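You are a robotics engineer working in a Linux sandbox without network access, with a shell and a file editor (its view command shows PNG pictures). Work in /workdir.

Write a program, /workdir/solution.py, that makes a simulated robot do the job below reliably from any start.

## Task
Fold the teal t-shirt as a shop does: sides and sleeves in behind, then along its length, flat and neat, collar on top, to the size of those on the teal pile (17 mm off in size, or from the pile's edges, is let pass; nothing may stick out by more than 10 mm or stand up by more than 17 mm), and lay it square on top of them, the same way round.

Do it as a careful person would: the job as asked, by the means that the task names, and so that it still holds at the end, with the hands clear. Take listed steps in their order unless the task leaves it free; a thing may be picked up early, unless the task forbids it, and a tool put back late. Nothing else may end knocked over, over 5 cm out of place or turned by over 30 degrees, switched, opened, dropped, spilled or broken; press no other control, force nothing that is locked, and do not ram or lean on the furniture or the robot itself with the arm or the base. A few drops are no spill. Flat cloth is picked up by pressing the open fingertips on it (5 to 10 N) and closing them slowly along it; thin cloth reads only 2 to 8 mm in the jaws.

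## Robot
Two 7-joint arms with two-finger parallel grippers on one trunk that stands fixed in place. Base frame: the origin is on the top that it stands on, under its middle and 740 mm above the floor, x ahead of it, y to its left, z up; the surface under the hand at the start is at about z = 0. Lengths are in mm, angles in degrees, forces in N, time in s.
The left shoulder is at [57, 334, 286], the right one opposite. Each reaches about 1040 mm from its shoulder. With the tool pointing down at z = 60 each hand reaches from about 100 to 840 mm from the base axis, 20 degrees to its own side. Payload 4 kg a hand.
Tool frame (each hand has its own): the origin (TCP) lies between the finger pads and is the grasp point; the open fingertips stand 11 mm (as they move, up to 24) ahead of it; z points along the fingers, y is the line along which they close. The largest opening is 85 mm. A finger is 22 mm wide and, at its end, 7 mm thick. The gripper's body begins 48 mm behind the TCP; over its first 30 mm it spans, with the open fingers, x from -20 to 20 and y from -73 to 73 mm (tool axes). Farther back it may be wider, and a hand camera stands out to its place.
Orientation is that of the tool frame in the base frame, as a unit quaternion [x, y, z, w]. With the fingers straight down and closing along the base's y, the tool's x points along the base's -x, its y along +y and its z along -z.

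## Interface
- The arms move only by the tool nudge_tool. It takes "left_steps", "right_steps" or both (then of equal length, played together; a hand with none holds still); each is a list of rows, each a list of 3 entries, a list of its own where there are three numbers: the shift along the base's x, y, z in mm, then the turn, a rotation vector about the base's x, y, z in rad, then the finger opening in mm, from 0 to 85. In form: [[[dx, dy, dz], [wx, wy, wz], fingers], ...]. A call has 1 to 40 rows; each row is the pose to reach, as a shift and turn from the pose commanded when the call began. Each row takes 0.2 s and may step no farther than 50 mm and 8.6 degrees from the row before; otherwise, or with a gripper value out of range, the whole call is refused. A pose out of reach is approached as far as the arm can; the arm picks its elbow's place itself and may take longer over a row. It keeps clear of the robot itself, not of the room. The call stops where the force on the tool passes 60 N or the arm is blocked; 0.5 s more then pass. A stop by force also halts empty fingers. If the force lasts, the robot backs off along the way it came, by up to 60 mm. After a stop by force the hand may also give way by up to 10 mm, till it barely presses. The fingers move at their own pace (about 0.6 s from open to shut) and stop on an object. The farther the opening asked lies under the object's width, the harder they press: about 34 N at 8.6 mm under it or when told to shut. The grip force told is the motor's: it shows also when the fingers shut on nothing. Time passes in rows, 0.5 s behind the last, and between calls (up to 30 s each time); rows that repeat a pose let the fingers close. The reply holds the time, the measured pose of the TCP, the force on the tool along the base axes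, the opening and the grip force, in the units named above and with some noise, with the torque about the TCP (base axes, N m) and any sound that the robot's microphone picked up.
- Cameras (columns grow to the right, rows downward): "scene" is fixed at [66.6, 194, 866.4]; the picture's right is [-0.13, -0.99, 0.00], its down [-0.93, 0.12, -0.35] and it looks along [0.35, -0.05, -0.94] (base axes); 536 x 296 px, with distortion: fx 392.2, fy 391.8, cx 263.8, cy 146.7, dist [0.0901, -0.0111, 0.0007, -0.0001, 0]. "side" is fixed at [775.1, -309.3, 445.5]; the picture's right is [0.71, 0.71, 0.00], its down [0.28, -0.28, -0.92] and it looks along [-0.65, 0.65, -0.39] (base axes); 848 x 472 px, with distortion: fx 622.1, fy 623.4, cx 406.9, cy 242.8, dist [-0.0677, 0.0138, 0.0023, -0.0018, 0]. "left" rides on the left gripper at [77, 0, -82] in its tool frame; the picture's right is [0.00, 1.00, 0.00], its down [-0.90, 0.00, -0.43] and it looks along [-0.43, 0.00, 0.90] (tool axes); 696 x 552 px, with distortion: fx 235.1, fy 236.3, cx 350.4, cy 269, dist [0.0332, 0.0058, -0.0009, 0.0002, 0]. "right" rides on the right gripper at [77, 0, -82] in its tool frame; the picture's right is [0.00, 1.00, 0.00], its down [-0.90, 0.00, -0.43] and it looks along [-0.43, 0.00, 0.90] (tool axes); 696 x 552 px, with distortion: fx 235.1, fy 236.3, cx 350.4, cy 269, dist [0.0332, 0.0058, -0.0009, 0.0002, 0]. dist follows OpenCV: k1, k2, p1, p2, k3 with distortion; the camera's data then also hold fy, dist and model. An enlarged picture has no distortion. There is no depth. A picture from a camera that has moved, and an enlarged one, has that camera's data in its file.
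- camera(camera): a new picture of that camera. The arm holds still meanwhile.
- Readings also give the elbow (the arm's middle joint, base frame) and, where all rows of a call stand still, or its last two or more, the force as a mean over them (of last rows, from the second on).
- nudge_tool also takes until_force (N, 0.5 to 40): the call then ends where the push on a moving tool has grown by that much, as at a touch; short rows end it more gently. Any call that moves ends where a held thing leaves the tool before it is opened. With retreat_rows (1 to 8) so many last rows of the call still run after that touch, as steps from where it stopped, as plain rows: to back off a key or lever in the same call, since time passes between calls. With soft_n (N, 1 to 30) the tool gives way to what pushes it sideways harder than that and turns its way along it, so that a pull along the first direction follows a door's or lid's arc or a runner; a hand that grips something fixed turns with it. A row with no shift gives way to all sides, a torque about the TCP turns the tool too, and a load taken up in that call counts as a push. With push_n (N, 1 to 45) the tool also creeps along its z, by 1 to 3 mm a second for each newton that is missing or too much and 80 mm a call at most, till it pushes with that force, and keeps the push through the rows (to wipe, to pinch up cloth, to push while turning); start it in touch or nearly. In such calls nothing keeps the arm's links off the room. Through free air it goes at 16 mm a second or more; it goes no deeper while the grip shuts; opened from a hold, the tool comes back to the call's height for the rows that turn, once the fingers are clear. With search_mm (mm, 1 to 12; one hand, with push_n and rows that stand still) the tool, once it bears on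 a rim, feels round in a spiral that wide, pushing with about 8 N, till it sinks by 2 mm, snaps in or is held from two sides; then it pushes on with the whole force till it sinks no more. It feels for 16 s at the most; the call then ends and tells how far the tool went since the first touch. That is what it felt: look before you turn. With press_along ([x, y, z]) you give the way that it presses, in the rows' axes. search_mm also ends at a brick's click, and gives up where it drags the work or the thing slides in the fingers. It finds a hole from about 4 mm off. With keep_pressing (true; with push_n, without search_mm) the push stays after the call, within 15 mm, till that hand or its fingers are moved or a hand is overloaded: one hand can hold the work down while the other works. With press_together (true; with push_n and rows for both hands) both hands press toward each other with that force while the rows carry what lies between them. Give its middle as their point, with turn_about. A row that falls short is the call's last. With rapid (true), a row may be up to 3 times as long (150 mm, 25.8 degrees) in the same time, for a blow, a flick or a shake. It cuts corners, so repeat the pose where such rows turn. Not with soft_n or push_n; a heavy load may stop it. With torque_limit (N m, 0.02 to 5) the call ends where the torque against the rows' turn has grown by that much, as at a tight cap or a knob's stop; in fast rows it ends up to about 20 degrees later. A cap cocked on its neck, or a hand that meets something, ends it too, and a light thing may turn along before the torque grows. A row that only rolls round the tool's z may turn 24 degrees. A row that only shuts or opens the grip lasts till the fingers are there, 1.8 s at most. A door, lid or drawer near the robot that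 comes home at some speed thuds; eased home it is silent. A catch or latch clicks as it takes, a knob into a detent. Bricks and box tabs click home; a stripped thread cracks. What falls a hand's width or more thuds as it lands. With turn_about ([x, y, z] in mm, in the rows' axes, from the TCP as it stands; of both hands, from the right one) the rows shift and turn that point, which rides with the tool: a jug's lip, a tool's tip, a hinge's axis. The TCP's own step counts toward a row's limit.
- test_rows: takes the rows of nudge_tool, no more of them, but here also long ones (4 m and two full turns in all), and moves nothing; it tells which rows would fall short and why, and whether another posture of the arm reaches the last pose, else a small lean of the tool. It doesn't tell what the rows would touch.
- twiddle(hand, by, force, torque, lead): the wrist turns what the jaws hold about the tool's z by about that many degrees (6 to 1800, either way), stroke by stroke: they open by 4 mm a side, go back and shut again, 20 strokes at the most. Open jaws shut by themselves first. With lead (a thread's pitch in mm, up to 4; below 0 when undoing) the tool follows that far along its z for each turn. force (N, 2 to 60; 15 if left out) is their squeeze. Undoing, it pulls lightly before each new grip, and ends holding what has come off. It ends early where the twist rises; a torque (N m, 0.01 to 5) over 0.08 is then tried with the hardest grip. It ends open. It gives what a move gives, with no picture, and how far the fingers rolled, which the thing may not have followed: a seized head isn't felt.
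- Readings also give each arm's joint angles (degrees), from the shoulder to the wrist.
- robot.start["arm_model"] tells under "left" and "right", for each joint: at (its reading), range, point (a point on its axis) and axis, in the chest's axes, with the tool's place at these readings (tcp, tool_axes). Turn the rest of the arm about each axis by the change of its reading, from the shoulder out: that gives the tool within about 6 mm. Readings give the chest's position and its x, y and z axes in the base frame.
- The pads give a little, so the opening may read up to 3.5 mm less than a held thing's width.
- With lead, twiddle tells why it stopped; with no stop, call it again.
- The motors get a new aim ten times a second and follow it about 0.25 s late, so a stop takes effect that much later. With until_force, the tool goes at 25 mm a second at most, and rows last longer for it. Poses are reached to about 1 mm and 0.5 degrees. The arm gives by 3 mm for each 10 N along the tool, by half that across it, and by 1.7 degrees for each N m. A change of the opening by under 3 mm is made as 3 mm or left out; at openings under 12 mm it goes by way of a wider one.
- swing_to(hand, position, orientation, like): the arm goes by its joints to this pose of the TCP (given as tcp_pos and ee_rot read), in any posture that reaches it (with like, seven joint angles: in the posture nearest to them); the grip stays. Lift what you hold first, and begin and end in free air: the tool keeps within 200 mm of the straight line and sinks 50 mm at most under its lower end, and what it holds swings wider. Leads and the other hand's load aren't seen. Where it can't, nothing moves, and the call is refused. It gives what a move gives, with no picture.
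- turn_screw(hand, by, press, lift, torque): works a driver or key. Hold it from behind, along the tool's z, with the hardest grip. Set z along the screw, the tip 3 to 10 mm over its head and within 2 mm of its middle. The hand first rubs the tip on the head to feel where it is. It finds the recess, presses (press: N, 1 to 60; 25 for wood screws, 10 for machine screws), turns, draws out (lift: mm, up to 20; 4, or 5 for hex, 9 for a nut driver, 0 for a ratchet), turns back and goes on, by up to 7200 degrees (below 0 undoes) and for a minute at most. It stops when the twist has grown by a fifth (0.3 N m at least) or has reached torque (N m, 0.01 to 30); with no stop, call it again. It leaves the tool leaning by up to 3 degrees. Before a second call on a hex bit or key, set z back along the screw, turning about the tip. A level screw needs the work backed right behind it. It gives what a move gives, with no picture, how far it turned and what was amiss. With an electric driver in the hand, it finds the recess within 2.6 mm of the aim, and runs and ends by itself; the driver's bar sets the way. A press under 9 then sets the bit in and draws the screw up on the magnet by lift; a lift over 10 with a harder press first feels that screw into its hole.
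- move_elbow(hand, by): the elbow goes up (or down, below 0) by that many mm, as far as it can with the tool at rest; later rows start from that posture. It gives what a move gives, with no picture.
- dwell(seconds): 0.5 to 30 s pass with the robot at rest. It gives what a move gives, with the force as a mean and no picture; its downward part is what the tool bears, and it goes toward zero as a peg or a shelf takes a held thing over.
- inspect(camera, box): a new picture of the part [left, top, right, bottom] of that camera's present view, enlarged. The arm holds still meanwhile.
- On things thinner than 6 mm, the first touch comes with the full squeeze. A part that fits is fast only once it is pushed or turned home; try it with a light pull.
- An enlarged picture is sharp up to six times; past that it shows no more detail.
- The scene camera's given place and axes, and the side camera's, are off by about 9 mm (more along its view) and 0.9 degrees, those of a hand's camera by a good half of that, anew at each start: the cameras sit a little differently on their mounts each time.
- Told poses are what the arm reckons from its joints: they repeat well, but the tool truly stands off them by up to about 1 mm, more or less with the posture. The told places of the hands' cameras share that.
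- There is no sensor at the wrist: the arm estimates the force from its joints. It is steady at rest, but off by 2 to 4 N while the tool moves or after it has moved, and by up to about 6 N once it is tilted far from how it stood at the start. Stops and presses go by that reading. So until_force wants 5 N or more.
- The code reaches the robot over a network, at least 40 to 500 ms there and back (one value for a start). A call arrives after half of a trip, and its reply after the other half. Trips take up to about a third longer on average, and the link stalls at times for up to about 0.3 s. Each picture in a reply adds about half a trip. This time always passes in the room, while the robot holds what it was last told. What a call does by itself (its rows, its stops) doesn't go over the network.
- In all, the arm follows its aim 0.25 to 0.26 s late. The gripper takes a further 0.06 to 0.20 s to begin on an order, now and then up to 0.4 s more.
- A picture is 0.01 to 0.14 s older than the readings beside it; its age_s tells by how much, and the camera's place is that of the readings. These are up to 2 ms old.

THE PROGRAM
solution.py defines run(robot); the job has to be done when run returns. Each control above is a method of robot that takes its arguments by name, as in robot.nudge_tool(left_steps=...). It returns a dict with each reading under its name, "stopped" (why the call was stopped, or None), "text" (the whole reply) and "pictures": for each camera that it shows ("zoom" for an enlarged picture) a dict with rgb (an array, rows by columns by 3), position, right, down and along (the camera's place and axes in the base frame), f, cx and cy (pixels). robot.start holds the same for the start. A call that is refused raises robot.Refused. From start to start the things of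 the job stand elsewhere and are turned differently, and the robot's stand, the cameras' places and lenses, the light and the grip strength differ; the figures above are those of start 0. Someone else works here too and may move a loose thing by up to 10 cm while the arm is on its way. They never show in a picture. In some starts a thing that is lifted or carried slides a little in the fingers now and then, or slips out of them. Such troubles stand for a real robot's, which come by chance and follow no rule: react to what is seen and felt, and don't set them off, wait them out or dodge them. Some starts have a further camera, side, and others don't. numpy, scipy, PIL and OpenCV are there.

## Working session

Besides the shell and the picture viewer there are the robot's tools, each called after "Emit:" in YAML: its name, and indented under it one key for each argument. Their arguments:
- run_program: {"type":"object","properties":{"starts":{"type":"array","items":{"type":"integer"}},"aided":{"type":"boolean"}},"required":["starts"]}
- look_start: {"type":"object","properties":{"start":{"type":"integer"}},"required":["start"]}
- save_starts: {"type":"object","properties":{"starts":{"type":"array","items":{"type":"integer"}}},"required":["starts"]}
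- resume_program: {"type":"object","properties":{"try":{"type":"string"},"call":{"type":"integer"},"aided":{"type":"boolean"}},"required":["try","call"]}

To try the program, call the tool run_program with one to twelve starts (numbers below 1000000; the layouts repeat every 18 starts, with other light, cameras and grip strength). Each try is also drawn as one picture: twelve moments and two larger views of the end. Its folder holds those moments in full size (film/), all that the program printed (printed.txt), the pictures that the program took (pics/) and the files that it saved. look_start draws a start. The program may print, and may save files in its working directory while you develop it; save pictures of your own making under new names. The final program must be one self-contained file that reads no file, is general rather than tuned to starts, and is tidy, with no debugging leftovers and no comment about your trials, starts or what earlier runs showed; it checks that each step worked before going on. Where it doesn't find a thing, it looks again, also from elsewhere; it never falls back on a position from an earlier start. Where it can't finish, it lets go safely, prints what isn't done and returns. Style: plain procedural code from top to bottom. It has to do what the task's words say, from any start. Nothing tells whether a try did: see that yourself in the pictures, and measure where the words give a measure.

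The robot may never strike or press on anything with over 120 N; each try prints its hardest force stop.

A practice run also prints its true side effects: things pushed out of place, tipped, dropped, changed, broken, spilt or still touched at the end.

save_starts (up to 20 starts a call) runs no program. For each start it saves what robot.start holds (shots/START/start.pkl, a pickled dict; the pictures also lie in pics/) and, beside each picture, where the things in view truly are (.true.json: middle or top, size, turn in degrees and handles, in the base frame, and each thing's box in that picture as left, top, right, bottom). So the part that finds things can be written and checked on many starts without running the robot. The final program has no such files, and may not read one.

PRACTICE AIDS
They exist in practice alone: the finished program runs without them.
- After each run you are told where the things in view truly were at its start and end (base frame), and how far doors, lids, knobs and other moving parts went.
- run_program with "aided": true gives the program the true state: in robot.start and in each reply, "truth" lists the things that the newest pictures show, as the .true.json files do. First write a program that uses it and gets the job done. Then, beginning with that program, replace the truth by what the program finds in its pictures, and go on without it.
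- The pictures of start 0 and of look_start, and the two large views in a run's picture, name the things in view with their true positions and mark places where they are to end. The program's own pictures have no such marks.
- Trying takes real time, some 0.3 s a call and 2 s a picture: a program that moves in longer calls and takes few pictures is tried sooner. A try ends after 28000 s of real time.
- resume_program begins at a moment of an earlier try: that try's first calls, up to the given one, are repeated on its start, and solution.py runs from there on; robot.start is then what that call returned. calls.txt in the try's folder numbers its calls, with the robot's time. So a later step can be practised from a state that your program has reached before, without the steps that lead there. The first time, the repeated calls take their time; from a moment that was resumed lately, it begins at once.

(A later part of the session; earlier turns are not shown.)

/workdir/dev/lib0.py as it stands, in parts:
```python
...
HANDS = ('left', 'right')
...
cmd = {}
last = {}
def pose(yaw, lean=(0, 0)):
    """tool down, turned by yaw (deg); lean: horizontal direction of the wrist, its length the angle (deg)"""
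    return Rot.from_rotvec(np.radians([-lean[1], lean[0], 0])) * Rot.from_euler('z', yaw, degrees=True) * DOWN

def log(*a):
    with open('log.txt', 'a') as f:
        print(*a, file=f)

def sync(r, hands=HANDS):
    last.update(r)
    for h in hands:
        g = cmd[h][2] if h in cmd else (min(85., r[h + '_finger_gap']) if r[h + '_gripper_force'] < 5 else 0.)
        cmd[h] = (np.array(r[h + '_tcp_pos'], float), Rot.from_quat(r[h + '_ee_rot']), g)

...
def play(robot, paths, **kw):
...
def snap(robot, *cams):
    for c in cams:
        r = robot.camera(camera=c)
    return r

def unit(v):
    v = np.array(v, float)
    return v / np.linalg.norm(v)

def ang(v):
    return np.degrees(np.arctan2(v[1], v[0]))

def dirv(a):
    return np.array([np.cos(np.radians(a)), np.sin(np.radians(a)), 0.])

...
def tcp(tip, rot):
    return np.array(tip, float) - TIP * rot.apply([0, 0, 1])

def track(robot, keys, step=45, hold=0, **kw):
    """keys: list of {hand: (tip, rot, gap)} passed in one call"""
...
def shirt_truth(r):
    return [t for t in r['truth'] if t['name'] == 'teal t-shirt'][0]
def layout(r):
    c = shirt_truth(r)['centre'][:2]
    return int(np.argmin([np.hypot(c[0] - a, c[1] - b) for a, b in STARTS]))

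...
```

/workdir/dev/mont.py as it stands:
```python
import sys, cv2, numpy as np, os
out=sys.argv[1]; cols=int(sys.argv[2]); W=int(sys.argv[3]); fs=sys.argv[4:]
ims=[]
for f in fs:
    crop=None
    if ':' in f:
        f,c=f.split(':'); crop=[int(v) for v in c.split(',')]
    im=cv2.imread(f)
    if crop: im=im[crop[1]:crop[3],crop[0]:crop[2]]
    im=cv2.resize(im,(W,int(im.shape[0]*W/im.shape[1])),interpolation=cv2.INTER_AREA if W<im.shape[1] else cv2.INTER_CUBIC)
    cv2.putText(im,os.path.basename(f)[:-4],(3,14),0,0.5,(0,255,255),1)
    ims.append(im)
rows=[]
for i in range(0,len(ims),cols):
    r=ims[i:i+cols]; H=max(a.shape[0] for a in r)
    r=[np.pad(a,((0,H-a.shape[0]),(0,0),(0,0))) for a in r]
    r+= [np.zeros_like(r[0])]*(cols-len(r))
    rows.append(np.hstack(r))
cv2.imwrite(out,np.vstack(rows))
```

```bash
cd /workdir; cat > dev/e5.py <<'E'
PILES=[(419,-300,110),(351,-311,80),(335,-401,86),(342,-345,117),(312,-357,65),(418,-292,85),(312,-365,117),(321,-362,61),(317,-397,102),(328,-420,91),(378,-401,122),(326,-382,65),
       (260,-330,70),(260,-400,115),(330,-500,95),(430,-460,70),(480,-380,120),(270,-260,95)]
def rows_for(keys):
    args={}
    for h in HANDS:
        p0,r0,_=cmd[h]
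        args[h+'_steps']=[[[float(x) for x in tcp(k[h][0],k[h][1])-p0],[float(x) for x in (k[h][1]*r0.inv()).as_rotvec()],40.] for k in keys]
    return args
def run(robot):
    sync(robot.start)
    k=layout(robot.start)
    S={'left':1,'right':-1}
    def key(mid,a,z,U,Vt,half=72):
        u=dirv(a); v=dirv(a+90)
        return {h:(mid+S[h]*half*v+z*Z,Rot.from_rotvec(np.radians(Vt[i])*v)*pose(a+90,S[h]*U[i]*v[:2]),40) for i,h in enumerate(HANDS)}
    r=robot.swing_to(hand='left',position=[430,250,300],orientation=list(pose(90).as_quat()),like=[0,25,-10,90,5,70,70]); sync(r); log(r['text'])
    r=robot.swing_to(hand='right',position=[400,-150,300],orientation=list(pose(180).as_quat()),like=[25,25,0,90,0,70,-40]); sync(r); log(r['text'])
    POL={0:((30,20),(0,0),(10,10)),1:((30,10),(0,30),(10,30)),2:((40,10),(0,30),(0,20)),3:((40,0),(20,40),(0,20)),4:((30,0),(20,45),(0,20)),5:((45,15),(15,20),(0,20)),6:((35,-10),(0,35),(0,20)),7:((35,20),(25,35),(-10,20))}
    U,V0,V1=POL[k]
    track(robot,[key(np.array([390,70,0.]),0,290,U,(0,0))]); log(last['text'])
    for x,y,yaw in PILES:
        b=yaw-90; pu=dirv(b); far=np.array([x,y,0.])+pu*114
        f=lambda t:tuple(np.array(V0)*(1-t)+np.array(V1)*t)
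        keys=[key((far-pu*260+[390,70,0])/2,b/2,290,U,tuple(np.array(V0)/2)),key(far-pu*260,b,290,U,V0),key(far-pu*260,b,225,U,V0),key(far-pu*170,b,215,U,f(.2)),key(far-pu*80,b,150,U,f(.6)),key(far,b,60,U,V1)]
        r=robot.test_rows(**rows_for(keys))
        log('PILE',x,y,yaw,[kk for kk in r if not kk.startswith(('left_','right_'))] if x==419 else '',[l for l in r['text'].split('\n') if not l.startswith(('left_','right_','chest','clock','left joints','right joints'))])
E
cat dev/lib0.py dev/e5.py > solution.py
```

```text
(no output)
```

Emit:
run_program:
  starts: [0,1,2,3,4,5,6,7]
  aided: true

```text
start 0: the program ran to its end; ended at 19 s after 21 calls; force stops 0; side effects: none; picture: runs/006_start0/film.png
truly, at the start (base frame, mm): teal t-shirt middle [371.0, 119.0, 2.0], its own corners (two of the hem, then the upper outer ends) [[597.0, -55.0, 2.0], [608.0, 278.0, 2.0], [264.0, 375.0, 3.0], [248.0, -129.0, 3.0]], the middle of its top edge [168.0, 126.0, 2.0], 100% lying open; folded teal t-shirt middle [419.0, -300.0, 31.0], turned 110.0 degrees; folded teal t-shirt middle [406.0, -299.0, 10.0], turned 107.0 degrees
truly, at the end (base frame, mm): teal t-shirt middle [371.0, 119.0, 2.0], its own corners (two of the hem, then the upper outer ends) [[597.0, -55.0, 2.0], [608.0, 278.0, 2.0], [264.0, 375.0, 3.0], [248.0, -129.0, 3.0]], the middle of its top edge [168.0, 126.0, 2.0], 100% lying open; folded teal t-shirt middle [419.0, -300.0, 31.0], turned 110.0 degrees; folded teal t-shirt middle [406.0, -299.0, 10.0], turned 107.0 degrees

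start 1: the program ran to its end; ended at 26 s after 21 calls; force stops 0; side effects: none; picture: runs/006_start1/film.png
truly, at the start (base frame, mm): teal t-shirt middle [301.0, 131.0, 2.0], its own corners (two of the hem, then the upper outer ends) [[541.0, -24.0, 2.0], [524.0, 309.0, 2.0], [174.0, 377.0, 3.0], [199.0, -127.0, 3.0]], the middle of its top edge [98.0, 120.0, 2.0], 100% lying open; folded teal t-shirt middle [351.0, -311.0, 31.0], turned 80.0 degrees; folded teal t-shirt middle [343.0, -297.0, 10.0], turned 77.0 degrees
truly, at the end (base frame, mm): teal t-shirt middle [301.0, 131.0, 2.0], its own corners (two of the hem, then the upper outer ends) [[541.0, -24.0, 2.0], [524.0, 309.0, 2.0], [174.0, 377.0, 3.0], [199.0, -127.0, 3.0]], the middle of its top edge [98.0, 120.0, 2.0], 100% lying open; folded teal t-shirt middle [351.0, -311.0, 31.0], turned 80.0 degrees; folded teal t-shirt middle [343.0, -297.0, 10.0], turned 77.0 degrees

start 2: the program ran to its end; ended at 26 s after 21 calls; force stops 0; side effects: none; picture: runs/006_start2/film.png
truly, at the start (base frame, mm): teal t-shirt middle [339.0, 79.0, 2.0], its own corners (two of the hem, then the upper outer ends) [[542.0, -121.0, 2.0], [593.0, 208.0, 2.0], [265.0, 346.0, 3.0], [187.0, -153.0, 3.0]], the middle of its top edge [139.0, 110.0, 2.0], 100% lying open; folded teal t-shirt middle [335.0, -401.0, 31.0], turned 86.0 degrees; folded teal t-shirt middle [326.0, -388.0, 10.0], turned 83.0 degrees
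truly, at the end (base frame, mm): teal t-shirt middle [339.0, 79.0, 2.0], its own corners (two of the hem, then the upper outer ends) [[542.0, -121.0, 2.0], [593.0, 208.0, 2.0], [265.0, 346.0, 3.0], [187.0, -153.0, 3.0]], the middle of its top edge [139.0, 110.0, 2.0], 100% lying open

start 3: the program ran to its end; ended at 22 s after 21 calls; force stops 0; side effects: none; picture: runs/006_start3/film.png
truly, at the start (base frame, mm): teal t-shirt middle [387.0, 34.0, 2.0], its own corners (two of the hem, then the upper outer ends) [[614.0, -139.0, 2.0], [623.0, 194.0, 2.0], [279.0, 289.0, 3.0], [266.0, -215.0, 3.0]], the middle of its top edge [184.0, 39.0, 2.0], 100% lying open; folded teal t-shirt middle [342.0, -345.0, 31.0], turned 117.0 degrees; folded teal t-shirt middle [330.0, -340.0, 10.0], turned 115.0 degrees
truly, at the end (base frame, mm): teal t-shirt middle [387.0, 34.0, 2.0], its own corners (two of the hem, then the upper outer ends) [[614.0, -139.0, 2.0], [623.0, 194.0, 2.0], [279.0, 289.0, 3.0], [266.0, -215.0, 3.0]], the middle of its top edge [184.0, 39.0, 2.0], 100% lying open; folded teal t-shirt middle [342.0, -345.0, 31.0], turned 117.0 degrees

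start 4: the program ran to its end; ended at 21 s after 21 calls; force stops 0; side effects: none; picture: runs/006_start4/film.png
truly, at the start (base frame, mm): teal t-shirt middle [322.0, 59.0, 2.0], its own corners (two of the hem, then the upper outer ends) [[537.0, -128.0, 2.0], [568.0, 203.0, 2.0], [232.0, 321.0, 3.0], [184.0, -181.0, 3.0]], the middle of its top edge [120.0, 79.0, 2.0], 100% lying open; folded teal t-shirt middle [312.0, -357.0, 31.0], turned 65.0 degrees; folded teal t-shirt middle [308.0, -351.0, 10.0], turned 62.0 degrees
truly, at the end (base frame, mm): teal t-shirt middle [322.0, 59.0, 2.0], its own corners (two of the hem, then the upper outer ends) [[537.0, -128.0, 2.0], [568.0, 203.0, 2.0], [232.0, 321.0, 3.0], [184.0, -181.0, 3.0]], the middle of its top edge [120.0, 79.0, 2.0], 100% lying open

start 5: the program ran to its end; ended at 30 s after 21 calls; force stops 0; side effects: none; picture: runs/006_start5/film.png
truly, at the start (base frame, mm): teal t-shirt middle [324.0, 143.0, 2.0], its own corners (two of the hem, then the upper outer ends) [[560.0, -16.0, 2.0], [550.0, 316.0, 2.0], [201.0, 391.0, 3.0], [219.0, -112.0, 2.0]], the middle of its top edge [121.0, 136.0, 2.0], 100% lying open; folded teal t-shirt middle [418.0, -292.0, 31.0], turned 85.0 degrees; folded teal t-shirt middle [408.0, -278.0, 10.0], turned 82.0 degrees
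truly, at the end (base frame, mm): teal t-shirt middle [324.0, 143.0, 2.0], its own corners (two of the hem, then the upper outer ends) [[560.0, -16.0, 2.0], [550.0, 316.0, 2.0], [201.0, 391.0, 3.0], [219.0, -112.0, 2.0]], the middle of its top edge [121.0, 136.0, 2.0], 100% lying open; folded teal t-shirt middle [418.0, -292.0, 31.0], turned 85.0 degrees; folded teal t-shirt middle [408.0, -278.0, 10.0], turned 82.0 degrees

start 6: the program ran to its end; ended at 21 s after 21 calls; force stops 0; side effects: none; picture: runs/006_start6/film.png
truly, at the start (base frame, mm): teal t-shirt middle [320.0, 54.0, 2.0], its own corners (two of the hem, then the upper outer ends) [[568.0, -87.0, 2.0], [533.0, 244.0, 2.0], [179.0, 293.0, 3.0], [235.0, -208.0, 2.0]], the middle of its top edge [118.0, 33.0, 2.0], 100% lying open; folded teal t-shirt middle [312.0, -365.0, 31.0], turned 117.0 degrees; folded teal t-shirt middle [300.0, -360.0, 10.0], turned 114.0 degrees
truly, at the end (base frame, mm): teal t-shirt middle [320.0, 54.0, 2.0], its own corners (two of the hem, then the upper outer ends) [[568.0, -87.0, 2.0], [533.0, 244.0, 2.0], [179.0, 293.0, 3.0], [235.0, -208.0, 2.0]], the middle of its top edge [118.0, 33.0, 2.0], 100% lying open

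start 7: the program ran to its end; ended at 22 s after 21 calls; force stops 0; side effects: none; picture: runs/006_start7/film.png
truly, at the start (base frame, mm): teal t-shirt middle [352.0, 103.0, 2.0], its own corners (two of the hem, then the upper outer ends) [[584.0, -63.0, 2.0], [583.0, 270.0, 2.0], [236.0, 354.0, 3.0], [238.0, -150.0, 3.0]], the middle of its top edge [149.0, 102.0, 2.0], 100% lying open; folded teal t-shirt middle [321.0, -362.0, 31.0], turned 61.0 degrees; folded teal t-shirt middle [318.0, -355.0, 10.0], turned 58.0 degrees
truly, at the end (base frame, mm): teal t-shirt middle [352.0, 103.0, 2.0], its own corners (two of the hem, then the upper outer ends) [[584.0, -63.0, 2.0], [583.0, 270.0, 2.0], [236.0, 354.0, 3.0], [238.0, -150.0, 3.0]], the middle of its top edge [149.0, 102.0, 2.0], 100% lying open
```

```bash
cd /workdir; grep -E "angles|^t=|TEXT" runs/006_start2/log.txt; grep PILE runs/006_start0/log.txt | cut -c1-600 | head -9
```

```text
left_joint angles: [1.6, 11.2, -12.5, 95.7, 2.5, 73.3, 75.4]
right_joint angles: [4.8, 23.5, -33.7, 91.1, 13.7, 69.5, 138.9]
left_joint angles: [1.6, 11.1, -12.5, 95.7, 2.5, 73.3, 75.3]
right_joint angles: [21.6, 11.9, -7.6, 94.6, 1.6, 73.8, -29.3]
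t=24.3 | l 390,157,308.9 Fz0.9 gap 40.5/0 | r 390,-7,313.9 Fz-0.3 gap 40.5/0  
left_joint angles: [-15.2, 8.5, -12.1, 111.5, -41.2, 69.0, 111.6]
right_joint angles: [38.7, 16.6, -0.6, 86.3, -7.9, 71.0, -127.3]
PILE 419 -300 110 ['stopped', 'text', 'every row is in reach', 'truth', 'pictures'] ['every row is in reach']
PILE 351 -311 80  ['every row is in reach']
PILE 335 -401 86  ['every row is in reach']
PILE 342 -345 117  ['left hand would fall short: row 2, 3 (row 2: the arm would meet the other arm; short by 6.0 mm and 0.0 degrees; no clear posture reaches the last pose from here; it does with the tool turned by [7.0, -11.0, 7.0] degrees about the base axes)', 'right hand would fall short: row 3 (row 3: the arm would meet the other arm; short by 23.0 mm and 0.0 degrees; another posture of the arm reaches the last pose)']
PILE 312 -357 65  ["right hand would fall short: row 3 (row 3: the arm would meet the robot's body; short by 54.0 mm and 0.0 degrees; another posture of the arm reaches the last pose)"]
PILE 418 -292 85  ['every row is in reach']
PILE 312 -365 117  ['left hand would fall short: row 2, 3 (row 2: the arm would meet the other arm; short by 46.0 mm and 2.0 degrees; no clear posture reaches the last pose from here; it does with the tool turned by [7.0, -11.0, 7.0] degrees about the base axes)', 'right hand would fall short: row 3 (row 3: the arm would meet the other arm; short by 56.0 mm and 0.0 degrees; another posture of the arm reaches the last pose)']
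PILE 321 -362 61  ['left hand would fall short: row 6 (row 6: joint 4 at its end (1 is at the shoulder); short by 45.0 mm and 1.0 degrees; no clear posture reaches the last pose from here; it does with the tool turned by [-26.0, -7.0, 14.0] degrees about the base axes)', "right hand would fall short: row 3 (row 3: the arm would meet the robot's body; short by 53.0 mm and 0.0 degrees; another posture of the arm reaches the last pose)"]
PILE 317 -397 102  ['every row is in reach']
```

```bash
cd /workdir; cat > dev/probe_sum.py <<'E'
import sys,re,glob
tab={}
ds=sorted(glob.glob(sys.argv[1]+'_start*'),key=lambda d:int(d.split('start')[1]))
for d in ds:
    for l in open(d+'/log.txt'):
        if l.startswith('PILE'):
            key=' '.join(l.split()[1:4]); o=''
            for h,row,why,mm in re.findall(r'(left|right) hand would fall short: row [^(]*\(row (\d+): (.*?); short by ([\d.]+)',l):
                w='A' if 'other arm' in why else 'B' if 'body' in why else 'S' if 'itself' in why else 'j'+''.join(re.findall(r'joint ([\d, ]+) at',why)).replace(', ','') if 'joint' in why else '?'
                o+='%s%s%s:%d '%(h[0],row,w,float(mm))
            tab.setdefault(key,[]).append(o or '.')
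for k,v in tab.items(): print(k.ljust(13),'|'.join(x.ljust(17) for x in v))
E
python3 dev/probe_sum.py runs/006
```

```text
419 -300 110  .                |.                |.                |.                |.                |.                |.                |.                
351 -311 80   .                |.                |.                |.                |.                |.                |.                |.                
335 -401 86   .                |.                |.                |.                |.                |.                |.                |.                
342 -345 117  l2A:6 r3A:23     |l2A:34 r3A:56    |l2A:14 r3A:23    |.                |l2A:4            |l3A:37           |l2A:13 r3A:23    |.                
312 -357 65   r3B:54           |.                |.                |.                |.                |.                |.                |.                
418 -292 85   .                |.                |.                |.                |.                |.                |.                |.                
312 -365 117  l2A:46 r3A:56    |l2A:61 r2A:33    |l2A:54 r3A:56    |l2A:18 r3A:23    |l2A:29 r3A:12    |l2A:31 r3A:56    |l2A:46 r3A:56    |l2A:7 r3A:23     
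321 -362 61   l6j4:45 r3B:53   |l6j4:42          |.                |.                |.                |.                |.                |.                
317 -397 102  .                |l2A:35 r3A:56    |l2A:22 r3A:56    |l3A:31           |l3A:5            |l3A:60           |l2A:19 r3A:56    |l3A:8            
328 -420 91   .                |l2A:6            |.                |.                |.                |.                |.                |.                
378 -401 122  l2A:29           |l2A:57           |l2A:64           |l2A:14           |l2A:29           |.                |l2A:34           |.                
326 -382 65   l6j4:42          |l6j4:42          |.                |.                |.                |.                |.                |.                
260 -330 70   r2B:79           |r2B:59           |r2B:58           |r2B:52           |r2B:50           |r2B:62           |r2B:48           |r2B:63           
260 -400 115  l2A:116 r3A:56   |l2A:115 r3A:56   |l2A:115 r2A:31   |l2A:99 r2A:31    |l2A:98 r2A:31    |l2A:106 r2A:72   |l2A:111 r2A:91   |l2A:102 r2A:71   
330 -500 95   l2A:35           |l2A:72           |l2A:61           |l2A:12           |l2A:41           |.                |l2A:35           |l2A:14           
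430 -460 70   l5j4:82          |l5j4:82          |l6j4:121         |l5j4:93          |l4j4:55          |l5j4:31          |l5j4:26          |l4j4:41          
480 -380 120  .                |.                |.                |.                |.                |.                |.                |.                
270 -260 95   r2B:21           |r3B:49           |r3B:53           |.                |.                |r2B:9            |r3B:41           |.                
```

```bash
cd /workdir; grep "^{'name" runs/004_start13/printed.txt | sed "s/.*own_corners//" ; P=runs/004_start13/pics; python3 dev/mont.py dev/m.png 4 450 $P/007_left.png:150,100,550,450 $P/011_left.png:150,100,550,450 $P/015_left.png:150,100,550,450 $P/008_side.png:280,150,680,450 $P/026_left.png:150,100,550,450 $P/030_left.png:150,100,550,450 $P/034_left.png:150,100,550,450 $P/052_side.png:230,60,580,360
```

```text
': [[595.0, 44.0, 2.0], [577.0, 243.0, 2.0], [223.0, 296.0, 2.0], [241.0, 99.0, 1.0]], 'lies_open': 0.8, 'neck': [162.0, 35.0, 2.0]} 814.9699082374573
': [[598.0, 57.0, 2.0], [566.0, 234.0, 2.0], [248.0, 75.0, 5.0], [247.0, 107.0, 1.0]], 'lies_open': 0.65, 'neck': [169.0, 55.0, 2.0]} 1213.936111688614
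```

View /workdir/dev/m.png

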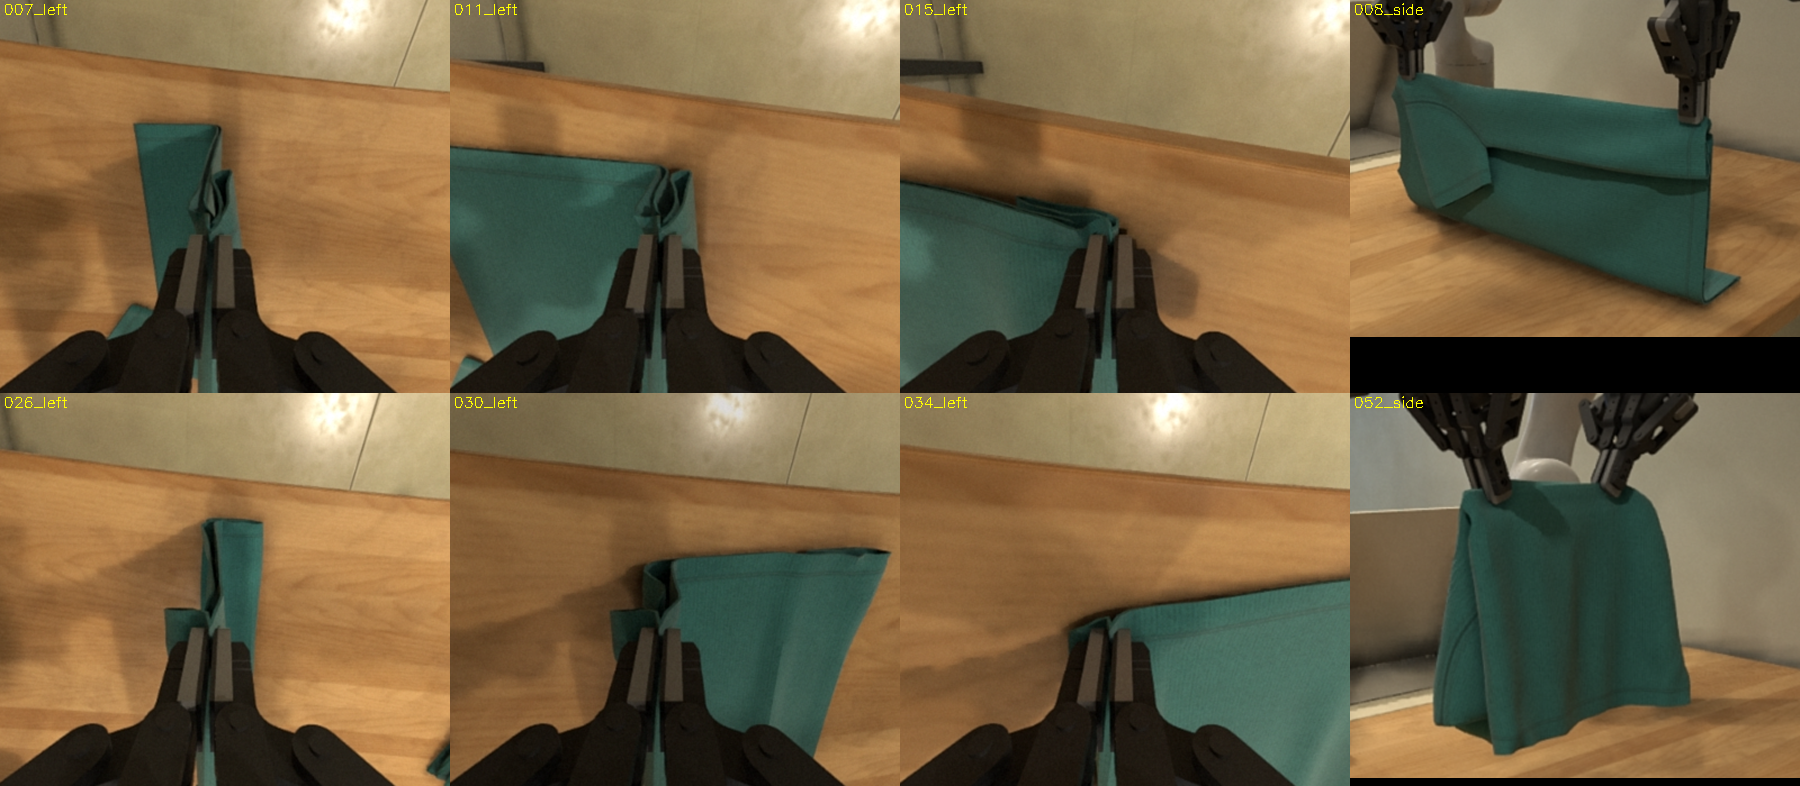

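```bash
cd /workdir; cat > dev/e6.py <<'E'
def run(robot):
    sync(robot.start)
    t0=time.time()
    k=layout(robot.start)
    V=dict(gap=44,taut=8,tilt=0,d1=20,d2=12,path=0,g3=52,F3=9,half=74,t3=2,U=(35,15),step=30,s3=30)
    V.update({0:{},1:dict(taut=14,g3=62),2:dict(taut=3,g3=44,half=80),5:dict(path=1,half=68),4:dict(tilt=10,t3=6),7:dict(path=1,taut=14,step=48,s3=48,g3=62,half=80),
       8:dict(gap=38,d2=0,g3=44),9:dict(gap=52,d2=25,g3=70),11:dict(tilt=10,path=1,U=(25,15),half=80),12:dict(step=48,U=(30,25),t3=6,s3=48),13:dict(d1=40,taut=20,F3=12,half=80),17:dict(taut=8,d2=0,g3=62,F3=6)}[k])
    log(V)
    T=shirt_truth(robot.start); c=np.array(T['own_corners']); c[:,2]=0
    hem=(c[0]+c[1])/2; v=unit(c[1]-c[0]); u=np.cross(v,Z); a=ang(u)
    pile=max([t for t in robot.start['truth'] if t['name'].startswith('folded')],key=lambda t:t['centre'][2])
    HALF=99; g=V['gap']; hp=g/2-3
    def rel(P,o,u): 
        P=np.array(P); return np.round(np.c_[(P-o)@u,(P-o)@np.cross(Z,u),P[:,2]]).astype(int).tolist()
    def look():
        r=track(robot,[dict(left=([400,hem[1],370],pose(180),g),right=([330,-280,250],pose(-180),g))])
        r=snap(robot,'left'); T=shirt_truth(r); log('LOOK',rel(T['own_corners']+[T['neck']],hem,u),T['top_z'],T['lies_open'],round(time.time()-t0)); return T
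    r=robot.swing_to(hand='left',position=[480,200,250],orientation=list(pose(180).as_quat()),like=[0,25,-10,90,5,70,-20]); sync(r)
    r=robot.swing_to(hand='right',position=[300,-120,220],orientation=list(pose(180).as_quat()),like=[40,15,0,100,0,70,-45]); sync(r)
    for side in (-1,1):
        out=side*v
        d=V['d1'] if side<0 else V['d2']
        shift=np.zeros(3)
        if side<0:
            shift=np.array([np.clip(590-hem[0],-30,50),min(0,95-(hem[1]+T['neck'][1])/2+d),0])
        def key(s,z,tilt,gap,taut=0,f=0,**kw):
            base=hem+out*(HALF+s)+z*Z+shift*f
            return dict(left=(base-u*(20-taut/2),pose(180+a,tilt*out[:2]),gap),right=(base-u*(402+taut/2),pose(180+a,tilt*out[:2]),gap),**kw)
        t=V['taut']; tl=V['tilt']
        r=track(robot,[key(0,60,0,g),key(0,8,0,g),key(0,-2,0,g,n=2)])
        play(robot,{h:[(cmd[h][0],cmd[h][1],gg) for gg in [g,g/2,0]] for h in HANDS},push_n=8)
        r=track(robot,[key(0,15,0,0),key(-70,100,0,0,t,.4),key(-168,181-hp,0,0,t,1)],hold=1)
        log('GRIP',last['left_finger_gap'],last['right_finger_gap'])
        snap(robot,'left','side')
        e=d-hp
        if V['path']==0:
            P=[(-160,154-hp,0),(-125,129-hp,.4),(e-101,83-hp,.8),(e-39,55-hp,1),(e,8,1)]
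        else:
            P=[(-155,154-hp,0),(-110,125-hp,.4),(e-70,75-hp,.8),(e-25,25,1),(e,8,1)]
        r=track(robot,[key(s,z,tl*f,0,t,1) for s,z,f in P],step=V['step'])
        snap(robot,'left')
        track(robot,[key(e,10,tl,g,t,1,n=2),key(e+5,45,tl,g,t,1,n=2),key(e+5,120,0,g,t,1)])
        hem=hem+out*d+shift
        T=look()
        neck=np.array(T['neck'])*[1,1,0]
        if side<0:
            c1=np.array(T['own_corners'][1])*[1,1,0]
            a=ang(c1-neck)-np.degrees(np.arctan2(166.5,435)); u=dirv(a); v=dirv(a+90); hem=c1-166.5*v
        else:
            hem=hem+v*((neck-hem)@v)
    S={'left':1,'right':-1}; U=V['U']
    def key(mid,a,z,Vt,gap,half,**kw):
        u=dirv(a); v=dirv(a+90)
        return dict({h:(mid+S[h]*(half-10)*v+(z+11*np.sin(np.radians(U[i])))*Z,Rot.from_rotvec(np.radians(Vt[i])*v)*pose(a+90,S[h]*U[i]*v[:2]),gap) for i,h in enumerate(HANDS)},**kw)
    mid=hem-u*212; g=V['g3']; H=V['half']+6; H2=H+V['t3']/2; hp=g/2-4; O=(0,0)
    r=track(robot,[key(mid,a,150,O,g,130),key(mid,a,50,O,g,H),key(mid,a,12,O,g,H),key(mid,a,3-(g/52)**2*3,O,g,H,n=2)])
    play(robot,{h:[(cmd[h][0],cmd[h][1],gg) for gg in [g,g/2,0]] for h in HANDS},push_n=V['F3'],press_along=[0,0,-1])
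    r=track(robot,[key(mid,a,20,O,0,H),key(mid,a,130,O,0,H2)],step=V['s3'])
    log('GRIP',last['left_finger_gap'],last['right_finger_gap'])
    snap(robot,'side')
    r=track(robot,[key(mid,a,300-hp,O,0,H2)],step=V['s3'],hold=1)
    snap(robot,'side','right')
    b=pile['yaw']-90; pu=dirv(b); pc=np.array(pile['centre'])*[1,1,0]; far=pc+pu*114
    r=track(robot,[key(far-pu*255,b,300-hp,(25,35),0,H2),key(far-pu*255,b,240-hp,(25,35),0,H2)],step=40)
    r=track(robot,[key(far-pu*175,b,230-hp,(20,32),0,H2),key(far-pu*90,b,160-hp,(10,26),0,H2),key(far-pu*hp,b,60,(0,20),0,H2)],step=V['s3'])
    snap(robot,'right')
    r=track(robot,[key(far-pu*hp,b,64,(0,20),44,H2,n=2),key(far-pu*(hp-10),b,100,(0,20),44,H2,n=2),key(far-pu*40,b,200,O,44,120)])
    track(robot,[dict(left=([430,100,300],pose(90),85),right=(pc+pu*5+[0,0,250],pose(180+b),85))])
    r=snap(robot,'right','scene')
    T=shirt_truth(r); log('END',rel(T['own_corners']+[T['neck']],pc,pu),rel(T['corners'],pc,pu),T['top_z'],T['lies_open'],round(time.time()-t0))
    track(robot,[dict(right=(pc+pu*200+[0,0,90],pose(180+b,25*pu[:2]),85))]); snap(robot,'right')
E
cat dev/lib0.py dev/e6.py > solution.py
```

```text
(no output)
```

Emit:
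run_program:
  starts: [0,1,2,4,5,7,8,9,11,12,13,17]
  aided: true

```text
start 0: the program ran to its end; ended at 94 s after 38 calls; force stops 0; side effects: none; picture: runs/007_start0/film.png
truly, at the start (base frame, mm): teal t-shirt middle [371.0, 119.0, 2.0], its own corners (two of the hem, then the upper outer ends) [[597.0, -55.0, 2.0], [608.0, 278.0, 2.0], [264.0, 375.0, 3.0], [248.0, -129.0, 3.0]], the middle of its top edge [168.0, 126.0, 2.0], 100% lying open; folded teal t-shirt middle [419.0, -300.0, 31.0], turned 110.0 degrees; folded teal t-shirt middle [406.0, -299.0, 10.0], turned 107.0 degrees
truly, at the end (base frame, mm): teal t-shirt middle [430.0, -298.0, 50.0], its own corners (two of the hem, then the upper outer ends) [[375.0, -428.0, 29.0], [302.0, -218.0, 21.0], [375.0, -319.0, 47.0], [383.0, -335.0, 48.0]], the middle of its top edge [319.0, -331.0, 43.0], 33% lying open; folded teal t-shirt middle [419.0, -300.0, 31.0], turned 110.0 degrees; folded teal t-shirt middle [406.0, -299.0, 10.0], turned 107.0 degrees

start 1: the program ran to its end; ended at 88 s after 38 calls; force stops 0; side effects: none; picture: runs/007_start1/film.png
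truly, at the start (base frame, mm): teal t-shirt middle [301.0, 131.0, 2.0], its own corners (two of the hem, then the upper outer ends) [[541.0, -24.0, 2.0], [524.0, 309.0, 2.0], [174.0, 377.0, 3.0], [199.0, -127.0, 3.0]], the middle of its top edge [98.0, 120.0, 2.0], 100% lying open; folded teal t-shirt middle [351.0, -311.0, 31.0], turned 80.0 degrees; folded teal t-shirt middle [343.0, -297.0, 10.0], turned 77.0 degrees
truly, at the end (base frame, mm): teal t-shirt middle [363.0, -317.0, 51.0], its own corners (two of the hem, then the upper outer ends) [[241.0, -399.0, 30.0], [271.0, -232.0, 51.0], [306.0, -307.0, 48.0], [317.0, -317.0, 48.0]], the middle of its top edge [257.0, -293.0, 49.0], 31% lying open; folded teal t-shirt middle [351.0, -311.0, 31.0], turned 80.0 degrees; folded teal t-shirt middle [343.0, -297.0, 10.0], turned 77.0 degrees

start 2: the program ran to its end; ended at 88 s after 38 calls; force stops 0; side effects: none; picture: runs/007_start2/film.png
truly, at the start (base frame, mm): teal t-shirt middle [339.0, 79.0, 2.0], its own corners (two of the hem, then the upper outer ends) [[542.0, -121.0, 2.0], [593.0, 208.0, 2.0], [265.0, 346.0, 3.0], [187.0, -153.0, 3.0]], the middle of its top edge [139.0, 110.0, 2.0], 100% lying open; folded teal t-shirt middle [335.0, -401.0, 31.0], turned 86.0 degrees; folded teal t-shirt middle [326.0, -388.0, 10.0], turned 83.0 degrees
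truly, at the end (base frame, mm): teal t-shirt middle [344.0, -398.0, 52.0], its own corners (two of the hem, then the upper outer ends) [[228.0, -482.0, 48.0], [258.0, -313.0, 54.0], [283.0, -383.0, 47.0], [278.0, -408.0, 47.0]], the middle of its top edge [236.0, -387.0, 45.0], 33% lying open; folded teal t-shirt middle [335.0, -401.0, 31.0], turned 86.0 degrees; folded teal t-shirt middle [326.0, -388.0, 10.0], turned 83.0 degrees

start 4: the program ran to its end; ended at 95 s after 38 calls; force stops 0; side effects: none; picture: runs/007_start4/film.png
truly, at the start (base frame, mm): teal t-shirt middle [322.0, 59.0, 2.0], its own corners (two of the hem, then the upper outer ends) [[537.0, -128.0, 2.0], [568.0, 203.0, 2.0], [232.0, 321.0, 3.0], [184.0, -181.0, 3.0]], the middle of its top edge [120.0, 79.0, 2.0], 100% lying open; folded teal t-shirt middle [312.0, -357.0, 31.0], turned 65.0 degrees; folded teal t-shirt middle [308.0, -351.0, 10.0], turned 62.0 degrees
truly, at the end (base frame, mm): teal t-shirt middle [327.0, -352.0, 50.0], its own corners (two of the hem, then the upper outer ends) [[205.0, -364.0, 54.0], [275.0, -239.0, 51.0], [274.0, -303.0, 47.0], [273.0, -346.0, 47.0]], the middle of its top edge [228.0, -309.0, 48.0], 33% lying open; folded teal t-shirt middle [312.0, -357.0, 31.0], turned 65.0 degrees; folded teal t-shirt middle [308.0, -351.0, 10.0], turned 62.0 degrees

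start 5: the program ran to its end; ended at 93 s after 38 calls; force stops 0; side effects: none; picture: runs/007_start5/film.png
truly, at the start (base frame, mm): teal t-shirt middle [324.0, 143.0, 2.0], its own corners (two of the hem, then the upper outer ends) [[560.0, -16.0, 2.0], [550.0, 316.0, 2.0], [201.0, 391.0, 3.0], [219.0, -112.0, 2.0]], the middle of its top edge [121.0, 136.0, 2.0], 100% lying open; folded teal t-shirt middle [418.0, -292.0, 31.0], turned 85.0 degrees; folded teal t-shirt middle [408.0, -278.0, 10.0], turned 82.0 degrees
truly, at the end (base frame, mm): teal t-shirt middle [433.0, -289.0, 52.0], its own corners (two of the hem, then the upper outer ends) [[321.0, -350.0, 51.0], [344.0, -216.0, 51.0], [368.0, -278.0, 47.0], [380.0, -293.0, 47.0]], the middle of its top edge [322.0, -271.0, 45.0], 32% lying open; folded teal t-shirt middle [418.0, -292.0, 31.0], turned 85.0 degrees; folded teal t-shirt middle [408.0, -278.0, 10.0], turned 82.0 degrees

start 7: the program ran to its end; ended at 94 s after 38 calls; force stops 0; side effects: none; picture: runs/007_start7/film.png
truly, at the start (base frame, mm): teal t-shirt middle [352.0, 103.0, 2.0], its own corners (two of the hem, then the upper outer ends) [[584.0, -63.0, 2.0], [583.0, 270.0, 2.0], [236.0, 354.0, 3.0], [238.0, -150.0, 3.0]], the middle of its top edge [149.0, 102.0, 2.0], 100% lying open; folded teal t-shirt middle [321.0, -362.0, 31.0], turned 61.0 degrees; folded teal t-shirt middle [318.0, -355.0, 10.0], turned 58.0 degrees
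truly, at the end (base frame, mm): teal t-shirt middle [328.0, -372.0, 52.0], its own corners (two of the hem, then the upper outer ends) [[194.0, -404.0, 55.0], [282.0, -240.0, 54.0], [273.0, -352.0, 58.0], [282.0, -350.0, 46.0]], the middle of its top edge [232.0, -318.0, 46.0], 31% lying open; folded teal t-shirt middle [321.0, -362.0, 31.0], turned 61.0 degrees; folded teal t-shirt middle [318.0, -355.0, 10.0], turned 58.0 degrees

start 8: the program ran to its end; ended at 95 s after 38 calls; force stops 0; side effects: none; picture: runs/007_start8/film.png
truly, at the start (base frame, mm): teal t-shirt middle [342.0, 27.0, 2.0], its own corners (two of the hem, then the upper outer ends) [[579.0, -131.0, 2.0], [567.0, 201.0, 2.0], [218.0, 275.0, 3.0], [234.0, -226.0, 4.0]], the middle of its top edge [139.0, 19.0, 2.0], 100% lying open; folded teal t-shirt middle [312.0, -354.0, 31.0], turned 76.0 degrees; folded teal t-shirt middle [304.0, -342.0, 10.0], turned 74.0 degrees
truly, at the end (base frame, mm): teal t-shirt middle [319.0, -357.0, 51.0], its own corners (two of the hem, then the upper outer ends) [[208.0, -399.0, 48.0], [249.0, -257.0, 50.0], [255.0, -328.0, 47.0], [244.0, -372.0, 47.0]], the middle of its top edge [213.0, -325.0, 43.0], 33% lying open; folded teal t-shirt middle [312.0, -354.0, 31.0], turned 76.0 degrees; folded teal t-shirt middle [304.0, -342.0, 10.0], turned 74.0 degrees

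start 9: the program ran to its end; ended at 91 s after 38 calls; force stops 0; side effects: none; picture: runs/007_start9/film.png
truly, at the start (base frame, mm): teal t-shirt middle [299.0, 94.0, 2.0], its own corners (two of the hem, then the upper outer ends) [[538.0, -62.0, 2.0], [522.0, 271.0, 2.0], [173.0, 340.0, 3.0], [196.0, -164.0, 3.0]], the middle of its top edge [96.0, 84.0, 2.0], 100% lying open; folded teal t-shirt middle [338.0, -391.0, 31.0], turned 95.0 degrees; folded teal t-shirt middle [325.0, -388.0, 10.0], turned 93.0 degrees
truly, at the end (base frame, mm): teal t-shirt middle [350.0, -372.0, 48.0], its own corners (two of the hem, then the upper outer ends) [[239.0, -448.0, 56.0], [242.0, -294.0, 36.0], [291.0, -361.0, 47.0], [302.0, -376.0, 47.0]], the middle of its top edge [246.0, -392.0, 49.0], 32% lying open; folded teal t-shirt middle [338.0, -391.0, 31.0], turned 95.0 degrees; folded teal t-shirt middle [325.0, -388.0, 10.0], turned 93.0 degrees

start 11: the program ran to its end; ended at 84 s after 38 calls; force stops 0; side effects: none; picture: runs/007_start11/film.png
truly, at the start (base frame, mm): teal t-shirt middle [370.0, 96.0, 2.0], its own corners (two of the hem, then the upper outer ends) [[611.0, -57.0, 2.0], [592.0, 276.0, 2.0], [241.0, 342.0, 3.0], [270.0, -162.0, 3.0]], the middle of its top edge [167.0, 85.0, 2.0], 100% lying open; folded teal t-shirt middle [342.0, -350.0, 31.0], turned 94.0 degrees; folded teal t-shirt middle [328.0, -345.0, 10.0], turned 91.0 degrees
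truly, at the end (base frame, mm): teal t-shirt middle [355.0, -350.0, 51.0], its own corners (two of the hem, then the upper outer ends) [[252.0, -431.0, 50.0], [243.0, -255.0, 38.0], [299.0, -371.0, 49.0], [302.0, -355.0, 47.0]], the middle of its top edge [245.0, -356.0, 47.0], 32% lying open; folded teal t-shirt middle [342.0, -350.0, 31.0], turned 94.0 degrees; folded teal t-shirt middle [328.0, -345.0, 10.0], turned 91.0 degrees

start 12: the program ran to its end; ended at 89 s after 38 calls; force stops 0; side effects: none; picture: runs/007_start12/film.png
truly, at the start (base frame, mm): teal t-shirt middle [355.0, 99.0, 2.0], its own corners (two of the hem, then the upper outer ends) [[605.0, -38.0, 2.0], [565.0, 292.0, 2.0], [212.0, 336.0, 2.0], [272.0, -165.0, 3.0]], the middle of its top edge [154.0, 75.0, 2.0], 100% lying open; folded teal t-shirt middle [339.0, -390.0, 31.0], turned 92.0 degrees; folded teal t-shirt middle [328.0, -383.0, 10.0], turned 89.0 degrees
truly, at the end (base frame, mm): teal t-shirt middle [351.0, -394.0, 51.0], its own corners (two of the hem, then the upper outer ends) [[250.0, -477.0, 50.0], [242.0, -317.0, 56.0], [297.0, -403.0, 50.0], [295.0, -394.0, 47.0]], the middle of its top edge [242.0, -397.0, 48.0], 32% lying open; folded teal t-shirt middle [339.0, -390.0, 31.0], turned 92.0 degrees; folded teal t-shirt middle [328.0, -383.0, 10.0], turned 89.0 degrees

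start 13: the program ran to its end; ended at 109 s after 38 calls; force stops 0; side effects: none; picture: runs/007_start13/film.png
truly, at the start (base frame, mm): teal t-shirt middle [361.0, 96.0, 2.0], its own corners (two of the hem, then the upper outer ends) [[607.0, -47.0, 2.0], [576.0, 284.0, 2.0], [223.0, 336.0, 3.0], [271.0, -166.0, 3.0]], the middle of its top edge [159.0, 77.0, 2.0], 100% lying open; folded teal t-shirt middle [328.0, -420.0, 31.0], turned 91.0 degrees; folded teal t-shirt middle [317.0, -412.0, 10.0], turned 89.0 degrees
truly, at the end (base frame, mm): teal t-shirt middle [341.0, -425.0, 51.0], its own corners (two of the hem, then the upper outer ends) [[237.0, -498.0, 57.0], [236.0, -339.0, 52.0], [279.0, -426.0, 47.0], [295.0, -415.0, 47.0]], the middle of its top edge [232.0, -427.0, 50.0], 32% lying open; folded teal t-shirt middle [328.0, -420.0, 31.0], turned 91.0 degrees; folded teal t-shirt middle [317.0, -412.0, 10.0], turned 89.0 degrees

start 17: the program ran to its end; ended at 100 s after 38 calls; force stops 0; side effects: none; picture: runs/007_start17/film.png
truly, at the start (base frame, mm): teal t-shirt middle [322.0, 71.0, 2.0], its own corners (two of the hem, then the upper outer ends) [[509.0, -144.0, 2.0], [586.0, 179.0, 2.0], [269.0, 343.0, 3.0], [152.0, -147.0, 3.0]], the middle of its top edge [125.0, 118.0, 2.0], 100% lying open; folded teal t-shirt middle [326.0, -382.0, 31.0], turned 65.0 degrees; folded teal t-shirt middle [322.0, -376.0, 10.0], turned 63.0 degrees
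truly, at the end (base frame, mm): teal t-shirt middle [342.0, -376.0, 52.0], its own corners (two of the hem, then the upper outer ends) [[216.0, -381.0, 57.0], [288.0, -272.0, 52.0], [286.0, -361.0, 52.0], [293.0, -347.0, 47.0]], the middle of its top edge [241.0, -336.0, 49.0], 31% lying open; folded teal t-shirt middle [326.0, -382.0, 31.0], turned 65.0 degrees; folded teal t-shirt middle [322.0, -376.0, 10.0], turned 63.0 degrees
```

```bash
cd /workdir; for s in 0 1 2 4 5 7 8 9 11 12 13 17; do echo "== $s"; grep -E "GRIP|LOOK|END|TEXT|stopped" runs/007_start$s/log.txt | cut -c1-220 | tr -d ' ' | tr '\n' ' '; echo; done
```

```text
== 0
GRIP3.23.6 LOOK[[-7,-43,2],[-3,159,2],[-347,250,4],[-345,29,8],[-435,-1,2]]21.00.8237 GRIP4.43.6 LOOK[[-7,-45,2],[-3,41,2],[-348,-39,5],[-338,36,1],[-431,3,2]]23.00.56471 GRIP7.26.4 END[[-85,-105,29],[-82,117,21],[-48,-3,47],[-46,-21,48],[-105,5,43]][[-83,-112,40],[110,-101,61],[101,96,51],[-77,123,12]]72.00.33941 
== 1
GRIP3.73.7 LOOK[[0,-42,2],[-10,169,2],[-360,239,3],[-334,34,1],[-429,-11,2]]18.00.79224 GRIP3.34.1 LOOK[[2,-56,2],[0,51,2],[-347,-35,5],[-324,39,1],[-423,4,2]]28.00.55550 GRIP6.36.3 END[[-93,-106,30],[-93,64,51],[-45,-4,48],[-32,-12,48],[-96,1,49]][[108,-95,68],[113,86,61],[-89,99,37],[-87,-113,22]]74.00.31976 
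== 2
GRIP3.53.2 LOOK[[-4,-41,2],[-13,172,4],[-365,240,3],[-345,35,1],[-435,-6,2]]20.00.8195 GRIP3.53.5 LOOK[[3,-51,2],[-4,44,2],[-352,-35,6],[-336,39,1],[-427,-6,2]]22.00.57380 GRIP6.54.9 END[[-101,-88,48],[-83,82,54],[-53,14,47],[-56,-11,47],[-100,7,45]][[105,-93,55],[118,100,58],[-75,127,50],[-98,-100,45]]75.00.33777 
== 4
GRIP4.44.0 LOOK[[-2,-44,2],[-18,170,12],[-370,233,3],[-344,-1,1],[-434,-11,11]]25.00.79218 GRIP4.84.8 LOOK[[5,-47,2],[-5,41,2],[-349,-35,5],[-333,-1,1],[-424,-8,2]]23.00.55476 GRIP6.36.7 END[[-94,-52,54],[-83,91,51],[-57,33,47],[-40,-7,47],[-96,8,48]][[111,-89,53],[108,104,60],[-75,128,35],[-90,-96,51]]73.00.33990 
== 5
GRIP4.34.3 LOOK[[-1,-43,2],[-7,170,3],[-354,250,3],[-343,44,2],[-433,-6,2]]19.00.81216 GRIP4.04.0 LOOK[[-1,-55,2],[-4,45,2],[-348,-44,6],[-338,51,1],[-432,1,2]]20.00.57475 GRIP6.97.3 END[[-92,-66,51],[-80,69,51],[-51,10,47],[-38,-4,47],[-97,13,45]][[110,-96,60],[115,95,61],[-69,126,46],[-82,-110,45]]77.00.32886 
== 7
GRIP4.34.3 LOOK[[-5,-44,2],[-9,165,2],[-353,245,6],[-340,19,1],[-434,-7,2]]19.00.8237 GRIP3.24.1 LOOK[[-2,-51,2],[0,47,1],[-342,-37,6],[-328,25,1],[-426,5,2]]24.00.56409 GRIP7.27.2 END[[-91,-98,55],[-93,88,54],[-47,-15,58],[-40,-8,46],[-99,-5,46]][[109,-95,60],[109,84,55],[-88,107,46],[-85,-108,31]]75.00.31881 
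== 8
GRIP3.13.6 LOOK[[2,-43,2],[-7,166,2],[-355,243,4],[-340,-31,1],[-432,-9,5]]20.00.8226 GRIP3.63.6 LOOK[[-1,-40,2],[-7,48,2],[-350,-32,9],[-339,-20,1],[-429,3,13]]28.00.54404 GRIP4.86.5 END[[-90,-69,48],[-85,79,50],[-62,11,47],[-62,-34,47],[-103,4,43]][[112,-95,62],[105,96,47],[-76,127,47],[-76,-119,38]]80.00.33877 
== 9
GRIP3.33.6 LOOK[[-9,-32,2],[-9,162,2],[-363,227,2],[-343,36,1],[-431,-2,2]]27.00.76235 GRIP4.83.6 LOOK[[7,-42,2],[-9,31,2],[-355,-24,5],[-342,23,1],[-421,-23,2]]20.00.59454 GRIP6.37.2 END[[-104,-48,56],[-87,105,36],[-44,34,47],[-35,18,47],[-92,7,49]][[-100,-84,45],[110,-82,56],[114,114,56],[-79,120,10]]74.00.32946 
== 11
GRIP4.04.7 LOOK[[2,-58,2],[2,155,2],[-344,249,2],[-337,42,1],[-430,-4,2]]21.00.8201 GRIP5.04.3 LOOK[[2,-61,2],[-2,35,2],[-349,-46,6],[-336,48,1],[-429,1,2]]21.00.56479 GRIP4.76.5 END[[-95,-75,50],[-92,102,38],[-44,-18,49],[-40,-2,47],[-97,1,47]][[-86,-107,46],[107,-100,61],[111,93,63],[-87,112,36]]79.00.32868 
== 12
GRIP4.94.9 LOOK[[-3,-38,2],[-3,165,2],[-350,251,2],[-344,48,1],[-434,-3,2]]23.00.8219 GRIP3.24.3 LOOK[[-2,-51,2],[-2,42,2],[-345,-41,6],[-338,52,1],[-429,5,2]]21.00.56440 GRIP6.76.7 END[[-92,-84,50],[-94,76,56],[-42,-12,50],[-44,-2,47],[-97,-4,48]][[-68,-126,40],[112,-98,57],[112,87,65],[-86,109,33]]78.00.32879 
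== 13
GRIP3.93.9 LOOK[[5,-41,2],[0,167,2],[-348,242,7],[-328,41,1],[-420,-13,2]]20.00.79243 GRIP4.43.9 LOOK[[2,-55,2],[1,44,2],[-340,-40,6],[-324,57,2],[-421,9,2]]19.00.56512 GRIP4.47.5 END[[-92,-76,57],[-91,83,52],[-49,-5,47],[-33,6,47],[-96,-5,50]][[-91,-106,37],[109,-106,59],[111,82,64],[-83,110,41]]77.00.321019 
== 17
GRIP3.13.6 LOOK[[0,-41,2],[-19,167,11],[-372,227,2],[-341,28,1],[-432,-13,2]]22.00.78206 GRIP4.03.1 LOOK[[9,-38,2],[-3,46,2],[-351,-26,7],[-329,44,1],[-423,-9,18]]31.00.53466 GRIP7.26.5 END[[-100,-46,57],[-81,84,52],[-45,2,52],[-45,18,47],[-96,6,49]][[108,-82,59],[114,103,59],[-76,123,38],[-93,-87,51]]75.00.31937 
```

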